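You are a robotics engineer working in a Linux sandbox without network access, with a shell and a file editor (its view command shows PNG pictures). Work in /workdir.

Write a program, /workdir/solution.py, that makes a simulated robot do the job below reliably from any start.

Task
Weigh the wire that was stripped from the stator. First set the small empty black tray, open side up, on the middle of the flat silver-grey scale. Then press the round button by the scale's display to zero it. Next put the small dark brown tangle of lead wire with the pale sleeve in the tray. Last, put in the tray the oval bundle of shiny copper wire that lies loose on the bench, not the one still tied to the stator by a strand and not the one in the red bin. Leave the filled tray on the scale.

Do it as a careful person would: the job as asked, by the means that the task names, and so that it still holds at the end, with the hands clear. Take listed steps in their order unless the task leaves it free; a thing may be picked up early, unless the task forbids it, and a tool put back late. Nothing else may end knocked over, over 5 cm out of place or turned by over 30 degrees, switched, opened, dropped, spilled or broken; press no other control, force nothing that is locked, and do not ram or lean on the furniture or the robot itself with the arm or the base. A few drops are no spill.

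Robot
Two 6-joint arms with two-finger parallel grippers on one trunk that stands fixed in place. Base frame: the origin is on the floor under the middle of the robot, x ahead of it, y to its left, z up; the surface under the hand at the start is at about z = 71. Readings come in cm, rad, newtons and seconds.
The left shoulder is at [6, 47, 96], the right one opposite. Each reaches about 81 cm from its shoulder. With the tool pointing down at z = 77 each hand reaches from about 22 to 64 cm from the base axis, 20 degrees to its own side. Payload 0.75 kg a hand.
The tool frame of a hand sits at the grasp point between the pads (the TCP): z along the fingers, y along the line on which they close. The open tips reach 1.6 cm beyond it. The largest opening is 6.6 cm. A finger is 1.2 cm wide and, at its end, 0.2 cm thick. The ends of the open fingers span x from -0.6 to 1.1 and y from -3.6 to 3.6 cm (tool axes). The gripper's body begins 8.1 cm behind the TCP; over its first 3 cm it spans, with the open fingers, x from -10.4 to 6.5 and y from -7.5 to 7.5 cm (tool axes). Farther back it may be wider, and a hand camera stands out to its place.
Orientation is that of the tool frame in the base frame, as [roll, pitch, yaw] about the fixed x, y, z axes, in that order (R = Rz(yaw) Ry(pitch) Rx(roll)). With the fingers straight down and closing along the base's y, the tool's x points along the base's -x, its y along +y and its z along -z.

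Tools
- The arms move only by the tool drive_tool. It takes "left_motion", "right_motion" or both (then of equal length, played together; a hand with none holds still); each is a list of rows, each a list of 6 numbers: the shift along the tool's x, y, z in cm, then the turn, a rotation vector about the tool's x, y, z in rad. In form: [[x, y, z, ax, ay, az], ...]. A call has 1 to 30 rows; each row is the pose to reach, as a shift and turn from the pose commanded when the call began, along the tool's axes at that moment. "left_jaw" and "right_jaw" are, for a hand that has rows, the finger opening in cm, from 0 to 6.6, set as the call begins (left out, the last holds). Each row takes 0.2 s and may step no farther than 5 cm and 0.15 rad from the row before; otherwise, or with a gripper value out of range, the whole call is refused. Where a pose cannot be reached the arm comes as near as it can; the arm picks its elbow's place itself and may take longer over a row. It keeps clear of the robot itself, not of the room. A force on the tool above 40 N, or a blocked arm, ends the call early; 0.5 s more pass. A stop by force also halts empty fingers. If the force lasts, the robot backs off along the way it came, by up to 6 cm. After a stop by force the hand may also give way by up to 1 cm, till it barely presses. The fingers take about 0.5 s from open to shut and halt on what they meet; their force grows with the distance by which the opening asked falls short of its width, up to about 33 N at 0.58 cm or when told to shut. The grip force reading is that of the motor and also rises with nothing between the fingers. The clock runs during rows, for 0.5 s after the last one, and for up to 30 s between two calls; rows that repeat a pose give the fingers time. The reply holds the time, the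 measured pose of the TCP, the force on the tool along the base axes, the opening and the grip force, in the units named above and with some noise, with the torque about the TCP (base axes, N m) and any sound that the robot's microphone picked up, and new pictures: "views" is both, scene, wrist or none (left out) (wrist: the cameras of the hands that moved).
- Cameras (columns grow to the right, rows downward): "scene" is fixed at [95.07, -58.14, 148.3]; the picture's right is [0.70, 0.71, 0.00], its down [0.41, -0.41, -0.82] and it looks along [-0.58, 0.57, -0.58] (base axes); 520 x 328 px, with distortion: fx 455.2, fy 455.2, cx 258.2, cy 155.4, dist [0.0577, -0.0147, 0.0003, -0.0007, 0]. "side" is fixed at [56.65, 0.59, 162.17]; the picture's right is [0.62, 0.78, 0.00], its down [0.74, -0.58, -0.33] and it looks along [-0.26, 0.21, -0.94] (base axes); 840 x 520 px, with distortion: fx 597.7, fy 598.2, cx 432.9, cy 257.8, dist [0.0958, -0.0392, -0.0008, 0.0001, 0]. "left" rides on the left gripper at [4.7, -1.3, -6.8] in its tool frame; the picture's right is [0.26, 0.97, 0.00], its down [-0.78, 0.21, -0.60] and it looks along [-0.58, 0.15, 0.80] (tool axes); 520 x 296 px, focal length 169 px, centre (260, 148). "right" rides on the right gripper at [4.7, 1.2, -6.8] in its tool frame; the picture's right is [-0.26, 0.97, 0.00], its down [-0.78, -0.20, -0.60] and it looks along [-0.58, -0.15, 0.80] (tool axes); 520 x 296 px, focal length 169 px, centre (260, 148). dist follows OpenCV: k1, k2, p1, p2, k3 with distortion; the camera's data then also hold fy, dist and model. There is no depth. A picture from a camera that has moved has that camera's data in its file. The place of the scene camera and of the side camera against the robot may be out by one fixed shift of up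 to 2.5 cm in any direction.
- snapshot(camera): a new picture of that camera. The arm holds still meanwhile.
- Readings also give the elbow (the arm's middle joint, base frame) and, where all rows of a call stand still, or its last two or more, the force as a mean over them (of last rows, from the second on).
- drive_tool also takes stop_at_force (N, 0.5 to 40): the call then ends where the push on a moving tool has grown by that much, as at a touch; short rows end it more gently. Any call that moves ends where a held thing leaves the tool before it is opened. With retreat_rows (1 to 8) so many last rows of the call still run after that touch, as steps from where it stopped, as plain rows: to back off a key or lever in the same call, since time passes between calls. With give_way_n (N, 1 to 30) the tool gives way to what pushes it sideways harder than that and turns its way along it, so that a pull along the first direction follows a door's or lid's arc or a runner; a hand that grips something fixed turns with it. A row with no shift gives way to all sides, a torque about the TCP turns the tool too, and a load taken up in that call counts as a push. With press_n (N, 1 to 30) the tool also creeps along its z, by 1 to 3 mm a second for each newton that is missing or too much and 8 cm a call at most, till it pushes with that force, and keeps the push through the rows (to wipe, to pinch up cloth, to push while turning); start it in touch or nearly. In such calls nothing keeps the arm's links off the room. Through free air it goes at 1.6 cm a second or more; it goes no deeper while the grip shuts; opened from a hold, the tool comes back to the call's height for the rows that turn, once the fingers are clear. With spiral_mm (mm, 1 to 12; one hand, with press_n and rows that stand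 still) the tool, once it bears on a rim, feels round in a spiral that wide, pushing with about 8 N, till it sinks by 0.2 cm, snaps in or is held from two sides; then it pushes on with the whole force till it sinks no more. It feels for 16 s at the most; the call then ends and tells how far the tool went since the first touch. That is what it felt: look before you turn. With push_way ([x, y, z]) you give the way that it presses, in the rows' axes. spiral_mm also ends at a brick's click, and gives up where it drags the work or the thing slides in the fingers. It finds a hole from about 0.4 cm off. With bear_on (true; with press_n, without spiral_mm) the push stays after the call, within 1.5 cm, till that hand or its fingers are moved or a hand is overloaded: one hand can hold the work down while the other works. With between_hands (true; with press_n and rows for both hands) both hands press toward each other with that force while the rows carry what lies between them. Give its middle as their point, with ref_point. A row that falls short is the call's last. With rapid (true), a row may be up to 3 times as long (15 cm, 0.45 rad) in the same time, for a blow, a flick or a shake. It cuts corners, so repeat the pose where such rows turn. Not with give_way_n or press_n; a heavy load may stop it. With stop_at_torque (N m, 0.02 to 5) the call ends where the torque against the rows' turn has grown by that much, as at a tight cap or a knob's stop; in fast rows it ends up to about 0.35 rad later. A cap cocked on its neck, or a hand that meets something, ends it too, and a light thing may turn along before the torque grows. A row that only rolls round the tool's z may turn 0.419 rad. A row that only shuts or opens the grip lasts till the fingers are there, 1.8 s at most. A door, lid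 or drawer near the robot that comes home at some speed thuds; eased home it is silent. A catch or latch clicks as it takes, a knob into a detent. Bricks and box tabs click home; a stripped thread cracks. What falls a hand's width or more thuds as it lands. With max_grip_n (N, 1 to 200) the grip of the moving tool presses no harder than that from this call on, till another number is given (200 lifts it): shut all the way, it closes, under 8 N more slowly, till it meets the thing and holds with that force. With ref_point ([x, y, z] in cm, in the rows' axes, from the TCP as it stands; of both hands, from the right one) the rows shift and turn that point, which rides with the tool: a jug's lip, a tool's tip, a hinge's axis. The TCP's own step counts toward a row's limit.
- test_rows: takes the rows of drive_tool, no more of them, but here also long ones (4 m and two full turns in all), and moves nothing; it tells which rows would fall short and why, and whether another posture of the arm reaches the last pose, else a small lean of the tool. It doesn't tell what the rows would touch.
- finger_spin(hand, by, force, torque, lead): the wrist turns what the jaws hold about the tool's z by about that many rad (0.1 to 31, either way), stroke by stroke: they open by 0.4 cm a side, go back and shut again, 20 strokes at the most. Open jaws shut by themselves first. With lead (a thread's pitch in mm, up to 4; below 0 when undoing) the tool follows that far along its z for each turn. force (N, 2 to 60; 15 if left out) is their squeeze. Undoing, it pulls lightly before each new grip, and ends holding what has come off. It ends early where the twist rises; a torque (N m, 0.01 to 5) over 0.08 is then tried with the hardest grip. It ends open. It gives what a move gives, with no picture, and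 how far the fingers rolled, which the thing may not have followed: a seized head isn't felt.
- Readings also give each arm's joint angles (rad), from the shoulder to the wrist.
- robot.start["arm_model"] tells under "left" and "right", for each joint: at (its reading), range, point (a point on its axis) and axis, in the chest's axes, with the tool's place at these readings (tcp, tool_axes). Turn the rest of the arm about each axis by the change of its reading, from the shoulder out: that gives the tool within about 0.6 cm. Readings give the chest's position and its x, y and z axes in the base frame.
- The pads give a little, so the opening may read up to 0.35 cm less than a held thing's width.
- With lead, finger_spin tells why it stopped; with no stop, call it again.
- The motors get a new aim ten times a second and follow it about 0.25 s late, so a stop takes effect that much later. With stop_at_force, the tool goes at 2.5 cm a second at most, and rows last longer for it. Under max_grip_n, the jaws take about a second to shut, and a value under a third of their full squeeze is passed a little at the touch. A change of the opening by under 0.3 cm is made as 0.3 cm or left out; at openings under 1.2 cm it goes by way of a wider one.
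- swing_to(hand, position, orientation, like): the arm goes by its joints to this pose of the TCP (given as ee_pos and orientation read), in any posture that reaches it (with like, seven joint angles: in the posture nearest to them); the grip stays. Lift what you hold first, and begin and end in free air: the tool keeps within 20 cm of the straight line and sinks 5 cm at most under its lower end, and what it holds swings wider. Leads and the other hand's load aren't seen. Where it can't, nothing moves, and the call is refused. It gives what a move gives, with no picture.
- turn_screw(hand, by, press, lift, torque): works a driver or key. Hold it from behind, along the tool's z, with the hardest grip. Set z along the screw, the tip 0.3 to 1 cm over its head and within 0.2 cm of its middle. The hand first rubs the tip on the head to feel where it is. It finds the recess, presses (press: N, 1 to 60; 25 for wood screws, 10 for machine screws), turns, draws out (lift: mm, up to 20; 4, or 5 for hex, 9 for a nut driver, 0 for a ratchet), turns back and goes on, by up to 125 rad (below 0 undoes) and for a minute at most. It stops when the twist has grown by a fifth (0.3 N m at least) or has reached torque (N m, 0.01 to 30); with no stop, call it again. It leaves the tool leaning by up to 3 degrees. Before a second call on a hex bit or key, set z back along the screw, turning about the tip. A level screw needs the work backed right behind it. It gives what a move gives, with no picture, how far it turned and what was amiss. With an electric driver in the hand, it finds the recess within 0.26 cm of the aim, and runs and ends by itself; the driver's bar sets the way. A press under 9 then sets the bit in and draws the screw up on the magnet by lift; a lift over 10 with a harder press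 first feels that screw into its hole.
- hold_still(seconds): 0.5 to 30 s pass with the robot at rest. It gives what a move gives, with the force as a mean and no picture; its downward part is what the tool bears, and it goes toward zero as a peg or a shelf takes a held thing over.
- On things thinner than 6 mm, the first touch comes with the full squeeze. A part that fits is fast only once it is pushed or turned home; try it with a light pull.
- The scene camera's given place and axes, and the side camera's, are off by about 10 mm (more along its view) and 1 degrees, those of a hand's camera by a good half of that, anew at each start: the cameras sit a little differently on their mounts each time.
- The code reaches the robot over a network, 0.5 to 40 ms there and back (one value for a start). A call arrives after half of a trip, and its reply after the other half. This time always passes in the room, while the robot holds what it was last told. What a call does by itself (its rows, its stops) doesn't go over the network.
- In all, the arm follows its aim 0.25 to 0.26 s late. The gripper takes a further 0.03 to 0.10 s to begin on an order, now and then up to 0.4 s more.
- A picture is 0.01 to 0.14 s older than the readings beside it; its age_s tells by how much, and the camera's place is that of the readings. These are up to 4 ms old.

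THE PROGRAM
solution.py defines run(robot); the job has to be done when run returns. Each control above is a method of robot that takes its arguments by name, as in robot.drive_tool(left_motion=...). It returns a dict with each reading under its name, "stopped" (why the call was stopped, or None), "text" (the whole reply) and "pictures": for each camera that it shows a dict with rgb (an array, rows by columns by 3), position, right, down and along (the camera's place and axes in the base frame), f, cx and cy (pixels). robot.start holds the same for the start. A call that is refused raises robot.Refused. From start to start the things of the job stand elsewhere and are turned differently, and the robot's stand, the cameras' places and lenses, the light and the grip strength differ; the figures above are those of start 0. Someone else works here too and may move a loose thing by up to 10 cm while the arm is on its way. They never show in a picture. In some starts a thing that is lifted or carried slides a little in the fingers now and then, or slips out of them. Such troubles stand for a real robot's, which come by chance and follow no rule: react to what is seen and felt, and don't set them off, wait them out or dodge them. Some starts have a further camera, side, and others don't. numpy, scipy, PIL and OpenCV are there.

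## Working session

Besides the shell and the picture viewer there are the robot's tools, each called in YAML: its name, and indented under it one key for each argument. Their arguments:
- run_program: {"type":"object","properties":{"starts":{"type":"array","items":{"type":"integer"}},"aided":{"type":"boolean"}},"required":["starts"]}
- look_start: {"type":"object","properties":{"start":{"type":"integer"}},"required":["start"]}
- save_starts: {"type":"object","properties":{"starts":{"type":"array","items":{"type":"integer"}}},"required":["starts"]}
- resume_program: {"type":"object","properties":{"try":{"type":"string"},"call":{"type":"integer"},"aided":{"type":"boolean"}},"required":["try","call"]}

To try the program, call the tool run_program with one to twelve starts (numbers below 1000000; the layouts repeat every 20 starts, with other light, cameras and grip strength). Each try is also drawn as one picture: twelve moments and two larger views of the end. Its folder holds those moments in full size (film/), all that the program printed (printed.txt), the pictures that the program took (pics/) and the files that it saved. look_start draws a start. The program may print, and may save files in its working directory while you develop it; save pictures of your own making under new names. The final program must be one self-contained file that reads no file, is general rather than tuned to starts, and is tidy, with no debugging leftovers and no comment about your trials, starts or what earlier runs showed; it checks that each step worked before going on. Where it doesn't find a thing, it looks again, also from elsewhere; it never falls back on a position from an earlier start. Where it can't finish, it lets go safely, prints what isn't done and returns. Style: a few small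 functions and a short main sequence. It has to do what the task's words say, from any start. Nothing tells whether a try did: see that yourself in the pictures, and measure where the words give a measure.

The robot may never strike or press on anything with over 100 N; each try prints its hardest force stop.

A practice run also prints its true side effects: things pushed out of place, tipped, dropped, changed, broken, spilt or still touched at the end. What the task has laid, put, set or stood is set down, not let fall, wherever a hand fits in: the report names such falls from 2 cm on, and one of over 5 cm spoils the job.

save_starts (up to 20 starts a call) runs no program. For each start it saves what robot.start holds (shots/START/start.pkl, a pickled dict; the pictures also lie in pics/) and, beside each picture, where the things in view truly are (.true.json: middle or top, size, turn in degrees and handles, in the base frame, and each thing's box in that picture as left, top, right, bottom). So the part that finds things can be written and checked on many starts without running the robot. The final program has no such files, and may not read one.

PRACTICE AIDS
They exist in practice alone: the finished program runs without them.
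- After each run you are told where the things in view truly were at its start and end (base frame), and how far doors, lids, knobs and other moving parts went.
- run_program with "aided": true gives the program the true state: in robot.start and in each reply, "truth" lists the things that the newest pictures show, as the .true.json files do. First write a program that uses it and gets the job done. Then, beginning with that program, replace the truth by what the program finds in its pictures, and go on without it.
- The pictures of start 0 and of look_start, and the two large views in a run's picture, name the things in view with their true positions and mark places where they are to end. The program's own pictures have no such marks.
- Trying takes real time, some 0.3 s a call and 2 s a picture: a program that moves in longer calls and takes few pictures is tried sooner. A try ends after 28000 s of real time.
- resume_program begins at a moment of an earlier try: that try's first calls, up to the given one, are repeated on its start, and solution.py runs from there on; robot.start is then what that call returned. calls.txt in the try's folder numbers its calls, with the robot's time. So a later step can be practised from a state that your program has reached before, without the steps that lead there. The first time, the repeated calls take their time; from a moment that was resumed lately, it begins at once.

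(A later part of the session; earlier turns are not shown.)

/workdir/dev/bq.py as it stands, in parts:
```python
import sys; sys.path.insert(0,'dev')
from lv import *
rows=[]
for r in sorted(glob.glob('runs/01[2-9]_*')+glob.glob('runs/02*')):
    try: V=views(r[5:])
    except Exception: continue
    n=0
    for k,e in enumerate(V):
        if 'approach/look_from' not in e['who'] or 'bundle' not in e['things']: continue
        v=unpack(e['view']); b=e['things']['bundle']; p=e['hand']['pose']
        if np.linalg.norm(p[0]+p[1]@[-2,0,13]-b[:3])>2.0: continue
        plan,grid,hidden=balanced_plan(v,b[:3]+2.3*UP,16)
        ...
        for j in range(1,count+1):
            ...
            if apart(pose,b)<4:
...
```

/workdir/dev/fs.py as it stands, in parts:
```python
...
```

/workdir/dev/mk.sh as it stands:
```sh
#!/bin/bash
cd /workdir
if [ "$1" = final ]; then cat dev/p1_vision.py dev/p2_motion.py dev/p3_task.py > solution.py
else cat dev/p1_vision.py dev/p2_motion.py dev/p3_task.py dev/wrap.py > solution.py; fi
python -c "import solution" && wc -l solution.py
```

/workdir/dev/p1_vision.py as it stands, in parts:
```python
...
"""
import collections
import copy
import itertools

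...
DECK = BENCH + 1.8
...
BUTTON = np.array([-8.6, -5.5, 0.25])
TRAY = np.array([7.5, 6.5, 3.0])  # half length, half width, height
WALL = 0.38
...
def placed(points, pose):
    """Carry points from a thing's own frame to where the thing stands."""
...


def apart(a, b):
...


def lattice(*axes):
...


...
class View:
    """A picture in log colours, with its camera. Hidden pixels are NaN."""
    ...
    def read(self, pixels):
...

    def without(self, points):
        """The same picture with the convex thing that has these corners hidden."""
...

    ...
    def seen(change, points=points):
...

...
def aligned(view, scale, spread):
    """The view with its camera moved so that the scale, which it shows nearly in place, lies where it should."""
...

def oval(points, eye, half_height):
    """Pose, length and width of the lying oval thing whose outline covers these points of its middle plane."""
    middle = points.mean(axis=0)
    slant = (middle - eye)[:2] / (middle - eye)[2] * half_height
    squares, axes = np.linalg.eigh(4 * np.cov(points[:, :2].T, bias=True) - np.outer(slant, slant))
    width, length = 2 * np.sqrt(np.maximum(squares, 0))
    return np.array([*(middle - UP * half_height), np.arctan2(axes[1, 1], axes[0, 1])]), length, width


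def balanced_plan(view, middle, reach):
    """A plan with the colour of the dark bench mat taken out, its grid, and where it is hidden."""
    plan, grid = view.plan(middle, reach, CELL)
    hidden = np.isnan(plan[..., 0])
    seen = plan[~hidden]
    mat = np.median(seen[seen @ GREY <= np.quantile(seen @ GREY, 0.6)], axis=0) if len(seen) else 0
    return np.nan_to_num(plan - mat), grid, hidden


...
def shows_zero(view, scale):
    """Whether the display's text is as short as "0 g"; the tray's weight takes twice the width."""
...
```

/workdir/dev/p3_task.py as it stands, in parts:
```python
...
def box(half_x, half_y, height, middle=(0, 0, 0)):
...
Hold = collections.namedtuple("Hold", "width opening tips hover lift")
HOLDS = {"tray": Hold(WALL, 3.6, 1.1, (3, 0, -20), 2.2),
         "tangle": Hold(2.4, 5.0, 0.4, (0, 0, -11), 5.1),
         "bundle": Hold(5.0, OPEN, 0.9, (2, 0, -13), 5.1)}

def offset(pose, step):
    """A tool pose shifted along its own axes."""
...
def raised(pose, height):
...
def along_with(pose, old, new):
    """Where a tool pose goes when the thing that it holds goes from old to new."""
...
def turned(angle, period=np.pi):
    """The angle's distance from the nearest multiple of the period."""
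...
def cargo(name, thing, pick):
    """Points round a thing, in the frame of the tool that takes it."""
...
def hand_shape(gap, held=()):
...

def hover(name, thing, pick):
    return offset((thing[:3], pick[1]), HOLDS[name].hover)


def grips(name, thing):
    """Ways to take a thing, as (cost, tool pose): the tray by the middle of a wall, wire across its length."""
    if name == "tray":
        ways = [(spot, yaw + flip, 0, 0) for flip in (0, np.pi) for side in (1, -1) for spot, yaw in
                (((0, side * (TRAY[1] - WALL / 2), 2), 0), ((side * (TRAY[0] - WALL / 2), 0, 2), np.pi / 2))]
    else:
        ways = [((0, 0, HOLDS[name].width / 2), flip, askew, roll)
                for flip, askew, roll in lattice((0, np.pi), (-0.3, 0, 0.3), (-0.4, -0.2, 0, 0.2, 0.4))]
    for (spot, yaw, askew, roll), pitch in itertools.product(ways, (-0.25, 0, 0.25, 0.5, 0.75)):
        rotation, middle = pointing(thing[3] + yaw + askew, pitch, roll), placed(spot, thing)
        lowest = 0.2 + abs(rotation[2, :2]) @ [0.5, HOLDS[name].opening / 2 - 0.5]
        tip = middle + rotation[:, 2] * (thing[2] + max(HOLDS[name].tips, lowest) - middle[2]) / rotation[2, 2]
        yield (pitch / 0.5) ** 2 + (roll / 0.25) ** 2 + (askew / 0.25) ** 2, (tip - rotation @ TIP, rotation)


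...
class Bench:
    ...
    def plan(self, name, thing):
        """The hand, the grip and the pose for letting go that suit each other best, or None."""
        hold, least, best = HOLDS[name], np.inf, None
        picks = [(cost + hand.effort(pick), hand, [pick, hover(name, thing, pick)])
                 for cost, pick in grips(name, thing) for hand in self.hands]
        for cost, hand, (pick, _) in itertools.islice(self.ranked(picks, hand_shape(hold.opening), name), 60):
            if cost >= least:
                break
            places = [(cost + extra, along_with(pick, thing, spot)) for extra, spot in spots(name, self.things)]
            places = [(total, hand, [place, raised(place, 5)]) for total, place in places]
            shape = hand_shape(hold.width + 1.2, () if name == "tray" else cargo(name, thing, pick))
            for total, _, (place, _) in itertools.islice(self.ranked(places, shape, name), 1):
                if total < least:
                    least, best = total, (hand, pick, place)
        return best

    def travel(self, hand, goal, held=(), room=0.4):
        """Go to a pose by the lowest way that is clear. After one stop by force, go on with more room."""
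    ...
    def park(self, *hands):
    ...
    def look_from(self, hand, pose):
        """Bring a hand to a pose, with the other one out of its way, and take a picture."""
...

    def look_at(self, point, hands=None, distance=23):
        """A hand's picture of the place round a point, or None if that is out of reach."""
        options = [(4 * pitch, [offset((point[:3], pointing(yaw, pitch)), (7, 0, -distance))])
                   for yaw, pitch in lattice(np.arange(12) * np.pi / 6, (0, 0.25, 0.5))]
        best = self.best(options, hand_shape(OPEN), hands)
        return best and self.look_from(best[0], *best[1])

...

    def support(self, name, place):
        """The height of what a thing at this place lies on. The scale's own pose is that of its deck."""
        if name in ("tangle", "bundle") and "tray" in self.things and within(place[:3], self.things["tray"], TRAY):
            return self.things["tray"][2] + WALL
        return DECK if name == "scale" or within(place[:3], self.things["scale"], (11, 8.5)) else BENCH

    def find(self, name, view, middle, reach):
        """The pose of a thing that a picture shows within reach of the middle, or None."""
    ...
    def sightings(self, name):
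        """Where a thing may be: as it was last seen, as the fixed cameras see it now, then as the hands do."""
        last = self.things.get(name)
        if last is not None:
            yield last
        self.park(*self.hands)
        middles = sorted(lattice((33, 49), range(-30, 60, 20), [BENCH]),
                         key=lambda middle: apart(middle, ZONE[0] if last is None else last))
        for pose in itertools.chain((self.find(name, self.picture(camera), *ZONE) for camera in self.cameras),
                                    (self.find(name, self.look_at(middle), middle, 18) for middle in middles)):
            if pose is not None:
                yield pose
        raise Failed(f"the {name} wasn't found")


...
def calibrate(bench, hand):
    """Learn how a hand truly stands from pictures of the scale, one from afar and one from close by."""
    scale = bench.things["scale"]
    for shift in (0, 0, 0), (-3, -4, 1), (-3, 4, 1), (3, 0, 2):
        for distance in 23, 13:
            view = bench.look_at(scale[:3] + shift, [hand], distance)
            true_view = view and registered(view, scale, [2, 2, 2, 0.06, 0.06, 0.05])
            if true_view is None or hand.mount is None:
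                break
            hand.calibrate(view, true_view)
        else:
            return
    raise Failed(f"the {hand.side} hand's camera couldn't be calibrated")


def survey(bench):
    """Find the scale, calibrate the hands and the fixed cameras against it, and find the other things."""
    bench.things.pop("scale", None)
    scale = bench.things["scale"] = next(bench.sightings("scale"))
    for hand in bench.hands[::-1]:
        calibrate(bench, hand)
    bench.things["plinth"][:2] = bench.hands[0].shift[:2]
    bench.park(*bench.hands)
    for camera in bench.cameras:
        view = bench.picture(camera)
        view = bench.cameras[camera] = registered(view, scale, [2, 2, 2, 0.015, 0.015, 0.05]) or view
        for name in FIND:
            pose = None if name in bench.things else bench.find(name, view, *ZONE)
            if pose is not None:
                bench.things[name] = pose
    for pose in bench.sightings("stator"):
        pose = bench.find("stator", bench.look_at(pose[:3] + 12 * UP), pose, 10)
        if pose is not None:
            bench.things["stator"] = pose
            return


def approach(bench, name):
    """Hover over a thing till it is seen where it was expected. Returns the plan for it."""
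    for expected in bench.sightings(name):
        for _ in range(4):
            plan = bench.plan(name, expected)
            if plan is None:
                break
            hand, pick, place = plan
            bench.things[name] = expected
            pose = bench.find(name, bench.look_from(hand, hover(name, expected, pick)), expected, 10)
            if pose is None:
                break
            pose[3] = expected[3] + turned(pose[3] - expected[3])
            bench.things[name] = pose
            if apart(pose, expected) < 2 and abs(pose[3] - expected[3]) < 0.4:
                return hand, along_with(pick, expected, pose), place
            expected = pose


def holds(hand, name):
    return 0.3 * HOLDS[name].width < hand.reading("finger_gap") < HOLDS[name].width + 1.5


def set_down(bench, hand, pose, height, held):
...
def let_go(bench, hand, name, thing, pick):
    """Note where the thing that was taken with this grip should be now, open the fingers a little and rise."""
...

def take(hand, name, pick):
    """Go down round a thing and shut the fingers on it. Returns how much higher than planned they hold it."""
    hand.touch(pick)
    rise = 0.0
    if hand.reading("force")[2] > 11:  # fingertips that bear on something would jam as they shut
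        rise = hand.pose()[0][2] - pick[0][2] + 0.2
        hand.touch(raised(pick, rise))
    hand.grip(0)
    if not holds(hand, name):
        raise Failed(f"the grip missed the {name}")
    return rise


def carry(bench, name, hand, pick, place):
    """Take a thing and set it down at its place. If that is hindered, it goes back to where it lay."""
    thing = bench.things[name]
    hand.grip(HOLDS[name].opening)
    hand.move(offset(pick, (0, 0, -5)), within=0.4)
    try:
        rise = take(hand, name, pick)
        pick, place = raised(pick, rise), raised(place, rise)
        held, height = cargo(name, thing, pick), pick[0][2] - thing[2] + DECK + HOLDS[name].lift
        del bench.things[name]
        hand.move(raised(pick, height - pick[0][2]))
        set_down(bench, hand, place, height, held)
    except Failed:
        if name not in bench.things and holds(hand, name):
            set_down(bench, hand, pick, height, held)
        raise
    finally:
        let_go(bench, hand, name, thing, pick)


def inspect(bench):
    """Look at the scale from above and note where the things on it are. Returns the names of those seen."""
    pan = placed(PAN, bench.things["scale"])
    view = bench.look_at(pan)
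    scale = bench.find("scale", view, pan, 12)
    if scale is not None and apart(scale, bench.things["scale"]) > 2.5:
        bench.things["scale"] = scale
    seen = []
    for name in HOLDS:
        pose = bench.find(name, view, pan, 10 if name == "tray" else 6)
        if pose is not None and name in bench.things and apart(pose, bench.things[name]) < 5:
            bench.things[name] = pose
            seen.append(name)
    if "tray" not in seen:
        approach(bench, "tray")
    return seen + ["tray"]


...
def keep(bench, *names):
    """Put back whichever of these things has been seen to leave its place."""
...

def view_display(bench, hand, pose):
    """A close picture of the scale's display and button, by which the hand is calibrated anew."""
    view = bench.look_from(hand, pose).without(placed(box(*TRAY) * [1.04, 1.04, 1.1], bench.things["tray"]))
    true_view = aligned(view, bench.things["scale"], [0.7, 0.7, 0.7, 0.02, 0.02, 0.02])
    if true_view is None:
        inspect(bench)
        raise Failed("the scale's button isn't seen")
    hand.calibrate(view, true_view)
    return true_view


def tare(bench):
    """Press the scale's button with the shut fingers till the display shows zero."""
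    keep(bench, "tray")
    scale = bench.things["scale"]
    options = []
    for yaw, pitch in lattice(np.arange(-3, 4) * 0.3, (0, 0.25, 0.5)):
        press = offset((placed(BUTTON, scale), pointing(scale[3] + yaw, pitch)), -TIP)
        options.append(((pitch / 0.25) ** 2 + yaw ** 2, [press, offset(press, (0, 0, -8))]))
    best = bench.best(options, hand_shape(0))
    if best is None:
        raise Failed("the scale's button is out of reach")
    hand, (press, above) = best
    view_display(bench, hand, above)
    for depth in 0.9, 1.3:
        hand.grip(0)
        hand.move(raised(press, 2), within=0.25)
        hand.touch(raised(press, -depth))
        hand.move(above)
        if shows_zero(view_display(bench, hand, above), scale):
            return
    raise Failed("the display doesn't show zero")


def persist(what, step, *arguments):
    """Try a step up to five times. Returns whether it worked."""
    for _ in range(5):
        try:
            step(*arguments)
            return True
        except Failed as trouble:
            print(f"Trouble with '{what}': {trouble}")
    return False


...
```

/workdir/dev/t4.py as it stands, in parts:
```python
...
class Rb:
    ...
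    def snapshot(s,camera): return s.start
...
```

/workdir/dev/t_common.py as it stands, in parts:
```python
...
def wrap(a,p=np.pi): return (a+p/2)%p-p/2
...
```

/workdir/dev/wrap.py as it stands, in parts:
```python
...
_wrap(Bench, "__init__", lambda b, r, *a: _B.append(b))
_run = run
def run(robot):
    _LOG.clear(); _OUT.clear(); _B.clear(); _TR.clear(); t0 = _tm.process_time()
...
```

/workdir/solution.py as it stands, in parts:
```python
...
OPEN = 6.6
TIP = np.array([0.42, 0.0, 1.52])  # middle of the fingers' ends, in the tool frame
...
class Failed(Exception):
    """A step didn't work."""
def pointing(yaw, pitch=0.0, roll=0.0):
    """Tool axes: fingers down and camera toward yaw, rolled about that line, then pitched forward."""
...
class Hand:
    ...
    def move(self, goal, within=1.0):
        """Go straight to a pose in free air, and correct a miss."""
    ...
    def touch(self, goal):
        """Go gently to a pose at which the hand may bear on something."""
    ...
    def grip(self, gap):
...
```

```bash
cd /workdir; grep -n "" runs/015_start1011/out.txt | sed -n '24,56p' | cut -c1-175; python dev/fs.py 015_start1011 38 41 | cut -c1-260
```

```text
24:#19 t36 r persist/put/approach/look_from/travel 12 to [ 33.95 -15.64  89.64] err [ 0.23 -0.37 -0.4 ] deg [-1.2  0.4 -0.5] F [-10.3 -12.7   0.9] gap 6.6
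25:find tray persist/put/approach [ 41.17 -13.78  71.   100.92]
26:#21 grip 3.6 -> 3.6 0.0
27:#22 t41 r persist/put/carry/move 12 to [ 41.6  -21.15  78.52] err [-0.04  0.39  0.04] deg [0.2 0.1 0.2] F [-12.3  -8.1   4.5] gap 3.6
28:#23 t43 r persist/put/carry/take/touch 9 to [ 42.81 -20.91  73.68] err [1.   0.77 2.04] deg [ 1.9 -2.3 -0.2] F [-14.8 -10.4  26.1] gap 3.6
29:#24 t45 r persist/put/carry/take/touch 4 to [ 42.81 -20.91  75.92] err [ 0.18  0.1  -0.18] deg [ 0.4 -0.2 -0.2] F [13.1 11.1 -9.4] gap 3.6
30:#25 grip 0.0 -> 0.33 33.6
31:   #26 STOP stopped in row 3 (right hand): the held thing left the tool; the commanded pose is now the measured one HEARD None
32:#27 grip 2.0 -> 2.0 0.0
33:#28 t52 r persist/put/carry/let_go/move 6 to [ 42.84 -20.97  84.95] err [-0.18 -0.22 -0.55] deg [-0.8  0.7 -0.2] F [-1.2 -2.3 -9.8] gap 2.0
34:Trouble with 'set the tray on the scale': stopped in row 3 (right hand): the held thing left the tool; the commanded pose is now the measured one
35:plan tray right pick [ 42.81 -20.95  73.68] z [ 0.24  0.05 -0.97] x [-0.95 -0.18 -0.25] place [42.85 -0.58 75.48] z [ 0.25  0.   -0.97] x [-0.97 -0.01 -0.25]
36:#29 t54 r persist/put/approach/look_from/travel 5 to [ 33.46 -15.3   89.64] err [0.19 0.08 0.2 ] deg [ 0.6 -0.7  0.3] F [ 5.4  5.6 -8.3] gap 2.0
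37:#30 grip 6.6 -> 6.6 0.0
38:find tray persist/put/approach [ 35.61 -14.63  71.   101.45]
39:plan tray right pick [34.7  -7.36 73.47] z [-0.24 -0.05 -0.97] x [-0.95 -0.19  0.25] place [42.04 -0.59 75.27] z [ 0.25  0.   -0.97] x [0.97 0.01 0.25]
40:#32 t60 r persist/put/approach/look_from/travel 7 to [ 37.61 -14.23  91.12] err [-0.19  0.03 -0.01] deg [-0.2  0.   0.1] F [-19.7 -17.2  -3.4] gap 6.6
41:find tray persist/put/approach [ 35.31 -13.83  71.   102.1 ]
42:#34 grip 3.6 -> 3.6 0.1
43:#35 t65 r persist/put/carry/move 13 to [35.53 -6.3  78.31] err [ 0.17 -0.17 -0.1 ] deg [-0.1  0.1 -0.3] F [-16.8 -19.9   4.7] gap 3.6
44:#36 t67 r persist/put/carry/take/touch 9 to [34.32 -6.56 73.47] err [0.04 0.08 0.02] deg [-0.1  0.1 -0. ] F [5.5 5.  4.9] gap 3.6
45:#37 grip 0.0 -> 0.35 32.7
46:#38 t71 r persist/put/carry/move 4 to [34.32 -6.56 77.47] err [-0.19 -0.13 -0.92] deg [-0.7  0.3 -0.1] F [ 18.5  21.4 -10.5] gap 0.35
47:   #39 STOP stopped in row 24 (right hand): the force on the tool passed its limit at 40 N (the readings are from after the stop); the commanded pose is now the measured on
48:#40 t80 r persist/put/carry/set_down/travel/travel 14 to [42.04 -0.59 77.47] err [-0.08 -0.64 -1.15] deg [-1.4  0.9 -0.8] F [-12.1 -16.5   0.6] gap 0.35
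49:#41 t81 r persist/put/carry/set_down/move 2 to [42.04 -0.59 77.47] err [-0.06 -0.08 -0.3 ] deg [-0.3  0.2  0.1] F [22.7 32.1 -9.7] gap 0.35
50:#42 t82 r persist/put/carry/set_down/move 1 to [42.04 -0.59 77.47] err [-0.   -0.05 -0.15] deg [-0.1  0.1  0.1] F [16.2 21.8 -9.5] gap 0.35
51:#43 t84 r persist/put/carry/set_down/touch 4 to [42.04 -0.59 75.17] err [0.28 0.33 1.15] deg [ 0.6 -0.7 -0.2] F [-12.2 -18.5   3.6] gap 0.35
52:#44 grip 2.0 -> 2.05 0.1
53:#45 t88 r persist/put/carry/let_go/move 7 to [42.34 -0.27 83.31] err [0.06 0.19 0.51] deg [ 0.5 -0.3  0. ] F [-2.2 -4.4 -9.1] gap 2.05
54:#47 t98 r persist/put/inspect/look_at/look_from/park/travel 39 to [ 32.31 -45.31 102.05] err [-0.32 -0.15  0.29] deg [ 1.9 -0.6  0.2] F [14.9  2.4  5.2] gap 2.05
55:#48 t102 l persist/put/inspect/look_at/look_from/travel 14 to [35.55  6.73 95.8 ] err [ 0.17  0.32 -0.46] deg [ 1.2 -0.6  0.1] F [-12.9  18.3  -4.8] gap 6.6
56:find scale persist/put/inspect [ 40.69   6.66  72.8  358.95]
# 38 drive_tool right {'right_motion': 5}
  t 70.6 pos [34.81, -6.03, 76.5] ori [-3.119, -0.328, -2.929] F [18.5, 21.4, -10.5] T [0.45, -0.18, -0.08] q [0.885, 0.969, 0.0, 1.037, 0.187, 1.414, 0.611] elbow [23.78, -25.29, 108.1] None
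# 39 drive_tool right {'right_motion': 30}
  t 76.2 pos [42.71, -6.08, 76.88] ori [3.066, -0.248, -1.039] F [0.4, 0.1, -0.9] T [0.25, -0.16, 0.14] q [0.913, 1.084, 0.0, 0.778, -0.202, 1.447, -1.141] elbow [23.9, -23.8, 104.8] stopped in row 24 (right hand): the force on the tool passed its limit at 40 
# 40 drive_tool right {'right_motion': 15}
  t 79.9 pos [42.64, -0.56, 76.27] ori [3.091, -0.169, 0.012] F [-12.1, -16.5, 0.6] T [-0.49, 0.15, -0.1] q [0.958, 1.08, 0.0, 0.792, -0.178, 1.215, -2.135] elbow [22.8, -23.01, 104.9] None
# 41 drive_tool right {'right_motion': 3}
  t 81.0 pos [42.66, -0.0, 77.12] ori [3.112, -0.18, 0.023] F [22.7, 32.1, -9.7] T [-0.51, 0.17, -0.06] q [0.963, 1.065, 0.0, 0.794, -0.175, 1.203, -2.143] elbow [22.59, -23.11, 105.29] None
```

```bash
cd /workdir; grep -n "" runs/015_start1009/out.txt | sed -n '26,56p' | cut -c1-175
```

```text
26:#21 grip 3.6 -> 3.6 0.0
27:#22 t42 r persist/put/carry/move 12 to [34.43 -8.61 78.02] err [-0.04  0.07 -0.03] deg [ 0.  -0.1  0.2] F [ -8.2 -13.9   5.2] gap 3.6
28:#23 t44 r persist/put/carry/take/touch 9 to [36.63 -9.56 73.64] err [ 0.03 -0.07 -0.01] deg [ 0.   0.2 -0.3] F [ -8.1 -11.9   6.6] gap 3.6
29:#24 grip 0.0 -> 0.34 33.3
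30:   #25 STOP stopped in row 5 (right hand): the held thing left the tool; the commanded pose is now the measured one HEARD None
31:#26 grip 2.0 -> 2.0 0.0
32:#27 t52 r persist/put/carry/let_go/move 6 to [36.63 -9.76 84.17] err [-0.11 -0.07 -0.67] deg [-0.9  0.6 -0.1] F [-0.3 -0.2 -8.8] gap 2.0
33:Trouble with 'set the tray on the scale': stopped in row 5 (right hand): the held thing left the tool; the commanded pose is now the measured one
34:plan tray right pick [36.61 -9.79 73.64] z [ 0.44 -0.2  -0.88] x [-0.8   0.36 -0.48] place [39.87  7.32 75.44] z [-0.    0.48 -0.88] x [ 0.01 -0.88 -0.48]
35:#28 t55 r persist/put/approach/look_from/travel 6 to [ 22.76 -10.53  87.11] err [ 0.21 -0.17  0.34] deg [ 0.5 -0.7  0.2] F [ 5.1 16.1 -6.6] gap 2.0
36:#29 grip 6.6 -> 6.6 0.0
37:find tray persist/put/approach [ 34.16 -15.5   71.   158.58]
38:#31 grip 3.6 -> 3.6 0.0
39:#32 t62 r persist/put/carry/move 12 to [34.36 -8.8  78.02] err [-0.1   0.03 -0.01] deg [-0.   0.2 -0.3] F [ -7.2 -13.2   4.1] gap 3.6
40:#33 t64 r persist/put/carry/take/touch 9 to [36.59 -9.67 73.64] err [-0.2   0.05 -0.1 ] deg [-0.   0.2  0.2] F [ -7.4 -12.9   7.5] gap 3.6
41:#34 grip 0.0 -> 0.34 32.7
42:#35 t68 r persist/put/carry/move 4 to [36.59 -9.67 77.64] err [-0.19 -0.13 -0.85] deg [-0.3  0.4 -0.1] F [  8.6  14.9 -12.2] gap 0.34
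43:   #36 STOP stopped in row 13 (right hand): the held thing left the tool; the commanded pose is now the measured one HEARD None
44:#37 grip 2.0 -> 2.0 0.0
45:#38 t75 r persist/put/carry/let_go/move 6 to [38.03 -1.5  85.04] err [-0.13 -0.23 -0.71] deg [-0.7  0.3 -0.3] F [ 0.5 -1.6 -8.9] gap 2.0
46:Trouble with 'set the tray on the scale': stopped in row 13 (right hand): the held thing left the tool; the commanded pose is now the measured one
47:plan tray right pick [ 35.08 -10.68  73.64] z [-0.26  0.4  -0.88] x [ 0.47 -0.74 -0.48] place [38.87  7.32 75.44] z [-0.    0.48 -0.88] x [ 0.01 -0.88 -0.48]
48:#39 t80 r persist/put/approach/look_from/travel 20 to [ 47.9  -17.14  87.11] err [-0.03  0.38  0.33] deg [1.  0.1 0.4] F [-20.7  -8.5   0.9] gap 2.0
49:#40 grip 6.6 -> 6.58 0.0
50:find tray persist/put/approach [ 39.95 -10.93  71.    14.67]
51:plan tray right pick [46.99 -8.95 73.64] z [-0.12  0.46 -0.88] x [ 0.22 -0.85 -0.48] place [46.37 -0.06 75.44] z [ 0.48  0.   -0.88] x [-0.88 -0.01 -0.48]
52:#42 t85 r persist/put/approach/look_from/travel 4 to [ 43.05 -22.75  87.11] err [-0.02 -0.05 -0.19] deg [0.1 0.4 0. ] F [15.9  6.7 -5. ] gap 6.58
53:find tray persist/put/approach [ 39.97 -11.03  71.    13.97]
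54:#44 grip 3.6 -> 3.58 0.0
55:#45 t91 r persist/put/carry/move 13 to [ 47.61 -11.47  78.02] err [0.22 0.11 0.24] deg [-0.1 -0.  -0. ] F [-18.7 -10.9   3.9] gap 3.58
56:#46 t93 r persist/put/carry/take/touch 9 to [47.03 -9.14 73.64] err [ 0.12 -0.02  0.06] deg [-0.1  0.   0.1] F [-15.6 -11.2   6.8] gap 3.58
```

```bash
cd /workdir; cp solution.py dev/solution_015.py; python - <<'E'
p='dev/p1_vision.py'; s=open(p).read()
old=s[s.index('def oval('):s.index('def balanced_plan(')]
new='''def oval(points, eye, half_height):
    """Pose, length and width of the lying oval thing whose outline covers these points of its middle plane."""
    middle = points.mean(axis=0)
    share = half_height / (eye - middle)[2]
    slant = share * (eye - middle)[:2]  # a slanting view stretches the outline and shifts it away
    squares, axes = np.linalg.eigh(4 * np.cov(points[:, :2].T, bias=True) - np.outer(slant, slant))
    width, length = 2 * np.sqrt(np.maximum(squares * (1 - share ** 2), 0))
    return np.array([*(middle + np.r_[share * slant, -half_height]), np.arctan2(*axes[::-1, 1])]), length, width


'''
s=s.replace(old,new); open(p,'w').write(s)

p='dev/p3_task.py'; s=open(p).read()
def rep(a,b):
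    global s
    assert s.count(a)==1,(s.count(a),a); s=s.replace(a,b)
def block(a,b,new):
    global s
    i=s.index(a); j=s.index(b,i); s=s[:i]+new+s[j:]
rep('''HOLDS = {"tray": Hold(WALL, 3.6, 1.1, (3, 0, -20), 2.2),
         "tangle": Hold(2.4, 5.0, 0.4, (0, 0, -11), 5.1),
         "bundle": Hold(5.0, OPEN, 0.9, (2, 0, -13), 5.1)}''','''HOLDS = {"tray": Hold(WALL, 3.6, 0.9, (3, 0, -20), 2.2),
         "tangle": Hold(2.4, 5.0, 0.3, (0, 0, -11), 5.1),
         "bundle": Hold(5.0, OPEN, 0.7, (2, 0, -13), 5.1)}''')
block('def hover(','def grips(','')
rep('[pick, hover(name, thing, pick)])','[pick, offset(pick, (0, 0, -8))])')
block('    def look_at(','    def support(','''    def look_at(self, point, hands=None, step=(7, 0, -23), yaws=np.arange(12) * np.pi / 6):
        """A hand's picture of a point from a step off it, as upright as may be, or None if that is out of reach."""
        options = [(4 * pitch, [offset((point[:3], pointing(yaw, pitch)), step)])
                   for yaw, pitch in lattice(yaws, (0, 0.25, 0.5))]
        best = self.best(options, hand_shape(OPEN), hands)
        return best and self.look_from(best[0], *best[1])

    def picture(self, camera):
        """A fixed camera's picture, with the hands out of the way."""
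        self.park(*self.hands)
        view = View(self.robot.snapshot(camera=camera)["pictures"][camera])
        view.eye, view.axes = self.cameras[camera].eye, self.cameras[camera].axes
        return view

''')
rep('''        self.park(*self.hands)
        middles =''','''        middles =''')
rep('''bench.look_at(scale[:3] + shift, [hand], distance)''','''bench.look_at(scale[:3] + shift, [hand], (7, 0, -distance))''')
rep('''    bench.park(*bench.hands)
    for camera in bench.cameras:''','''    for camera in bench.cameras:''')
block('def approach(','def holds(','''def close_look(bench, hand, name, pick):
    """Find a thing with the hand that is to take it: from close by and turned like its grip, or else from afar."""
    expected, yaw = bench.things[name], np.arctan2(-pick[1][0, 1], pick[1][1, 1])
    pose = bench.find(name, bench.look_at(expected, [hand], HOLDS[name].hover, [yaw]), expected, 10)
    return bench.find(name, bench.look_at(expected, [hand]), expected, 10) if pose is None else pose


def approach(bench, name):
    """Hover over a thing till it is seen where it was expected. Returns the plan for it."""
    for expected in bench.sightings(name):
        for _ in range(4):
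            plan = bench.plan(name, expected)
            if plan is None:
                break
            hand, pick, place = plan
            bench.things[name] = expected
            pose = close_look(bench, hand, name, pick)
            if pose is None:
                break
            pose[3] = expected[3] + turned(pose[3] - expected[3])
            bench.things[name] = pose
            if apart(pose, expected) < 2 and abs(pose[3] - expected[3]) < 0.4:
                return hand, along_with(pick, expected, pose), place
            expected = pose


''')
block('def take(','def inspect(','''def take(hand, name, pick):
    """Go down round a thing and shut the fingers on it. Returns how much higher than planned they hold it."""
    hand.touch(pick)
    short = hand.pose()[0][2] - pick[0][2]
    if short > 1.3:
        raise Failed(f"the fingers met something on their way round the {name}")
    hand.touch(raised(pick, short + 0.3))  # fingertips that bear on the bench would jam as they shut
    hand.grip(0)
    if not holds(hand, name):
        raise Failed(f"the grip missed the {name}")
    return hand.pose()[0][2] - pick[0][2]


def carry(bench, name, hand, pick, place):
    """Take a thing and set it down at its place. If that is hindered, it goes back to where it lay."""
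    thing, above = bench.things[name], offset(pick, (0, 0, -5))
    hand.grip(HOLDS[name].opening)
    bench.travel(hand, above)
    hand.move(above, within=0.4)
    try:
        rise = take(hand, name, pick)
        pick, place = raised(pick, rise), raised(place, rise)
        held, height = cargo(name, thing, pick), pick[0][2] - thing[2] + DECK + HOLDS[name].lift
        del bench.things[name]
        hand.move(raised(pick, height - pick[0][2]))
        set_down(bench, hand, place, height, held)
    except Failed:
        if name not in bench.things and holds(hand, name):
            set_down(bench, hand, pick, height, held)
        raise
    finally:
        let_go(bench, hand, name, thing, pick)


''')
block('def view_display(','def persist(','''def view_display(bench, hand, pose):
    """Look closely at the scale's front. Returns whether it shows zero, and how far off its button is seen."""
    scale = bench.things["scale"]
    view = bench.look_from(hand, pose).without(placed(box(*TRAY) * [1.04, 1.04, 1.1], bench.things["tray"]))
    true_view = aligned(view, scale, [0.7, 0.7, 0.7, 0.02, 0.02, 0.02])
    if true_view is None:
        inspect(bench)
        raise Failed("the scale's button isn't seen")
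    button = placed(BUTTON, scale)
    return shows_zero(true_view, scale), view.eye + (button - true_view.eye) @ true_view.axes.T @ view.axes - button


def tare(bench):
    """Press the scale's button with the shut fingers till the display shows zero."""
    keep(bench, "tray")
    scale = bench.things["scale"]
    options = []
    for yaw, pitch in lattice(np.arange(-3, 4) * 0.3, (0, 0.25, 0.5)):
        press = offset((placed(BUTTON, scale), pointing(scale[3] + yaw, pitch)), -TIP)
        options.append(((pitch / 0.25) ** 2 + yaw ** 2, [press, offset(press, (0, 0, -8))]))
    best = bench.best(options, hand_shape(0))
    if best is None:
        raise Failed("the scale's button is out of reach")
    hand, ((position, rotation), above) = best
    _, miss = view_display(bench, hand, above)
    for depth in 0.9, 1.3:
        press = position + miss, rotation
        hand.grip(0)
        hand.move(raised(press, 2), within=0.25)
        with contextlib.suppress(Failed):  # a stop by force may be a press too: the display tells
            hand.touch(raised(press, -depth))
        hand.move(raised(press, 3))
        zero, miss = view_display(bench, hand, above)
        if zero:
            return
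    raise Failed("the display doesn't show zero")


''')
open(p,'w').write(s)
p='dev/p1_vision.py'; s=open(p).read()
rep('import collections\n','import collections\nimport contextlib\n'); open(p,'w').write(s)
p='dev/wrap.py'; s=open(p).read()
rep('_run = run\n','''_vd = view_display
def view_display(*a):
    r = _vd(*a); _OUT.append("   display %s %s" % r); return r
_run = run
'''); open(p,'w').write(s)
E
dev/mk.sh; python dev/bq.py | awk '$4>30'; cat dev/all1.py | head -40
```

```text
999 solution.py
012_start414 14 slant 35 dist 19.1 l 10.7 w 5.6 area 60  [0.1 0.9] 1
013_start477 16 slant 52 dist 19.3 l 10.9 w 6.0 area 65  [ 0.7 -1.1] 3
013_start541 14 slant 38 dist 18.5 l 10.4 w 5.2 area 54  [1.  0.6] 1
014_start670 14 slant 53 dist 18.4 l 14.4 w 6.0 area 86  [ 0.8 -2.7] 2
015_start1002 15 slant 54 dist 20.0 l 10.8 w 5.5 area 60  [0.3 0.4] -3
015_start1006 14 slant 38 dist 19.5 l 11.0 w 5.8 area 63  [-0.4 -0.3] 2
015_start1008 15 slant 56 dist 19.8 l 12.7 w 6.3 area 80  [-0.5  0.9] 8
015_start1008 17 slant 58 dist 19.0 l 13.1 w 6.4 area 84  [-0.6  1. ] 10
015_start1008 20 slant 57 dist 19.7 l 12.7 w 6.2 area 79  [0.2 0.9] 9
015_start1010 14 slant 40 dist 19.6 l 11.2 w 5.7 area 64  [ 0.5 -1.2] -2
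from ds import *
R={};ims=[];Z=[]
def note(name,kind,e,p,T,expect,tol):
    out='none' if p is None else 'hit' if T is not None and apart(p,T)<tol else 'false'
    R.setdefault((name,kind),[]).append(out)
    if out=='false': ims.append(label(crop(e,p),f"{e['run'][9:]} {e['k']} {name} {kind}"))
    elif out=='none' and expect: ims.append(label(crop(e,T),f"{e['run'][9:]} {e['k']} miss {name[:3]} {kind}"))
for e in cached():
    if e['hand'] and e['hand']['gap']<6: continue
    if e['hand'] and e['who'].startswith('survey') and e['k']<4: continue
    st=np.array([*placed((-12.7, 22.6, -1.8), e['scale']), e['scale'][3] + np.radians(-53)])
    if e['hand'] and 'tare' in e['who']:
        v=copy.copy(e['v']); v.colour=v.colour.copy(); v=v.without(placed(box(*TRAY) * [1.04, 1.04, 1.1], e['T']['tray']))
        Z.append(int(shows_zero(aligned(v,e['scale'],[0.7, 0.7, 0.7, 0.02, 0.02, 0.02]),e['scale'])))
    for name,f in (('tray',find_tray),('bundle',find_bundle),('tangle',find_tangle)):
        if name=='tangle': e['v']=e['v'].without(placed(SHAPES['stator'][0][0],st))
        T=e['T'].get(name)
        if T is None: continue
        z=71 if T[2]<72.5 else DECK+(name!='tray')*WALL; fr=framed(e,name)
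        if not e['hand']: note(name,'zone',e,f(e['v'],*ZONE),T,fr>.99,4.5); continue
        if fr>.95 and apart(e['v'].eye,T)<18: note(name,'near',e,f(e['v'],np.array([T[0]+1,T[1]-1,z]),10),T,True,2.2)
        elif name!='tray' or fr<.1:
            m=e['hand']['pose'][0].copy(); m[2]=71; note(name,'sweep',e,f(e['v'],m,18),T,False,4.5)
for k in sorted(R): print(k,{o:R[k].count(o) for o in set(R[k])})
print(Z); sheet(ims[:48],8)
```

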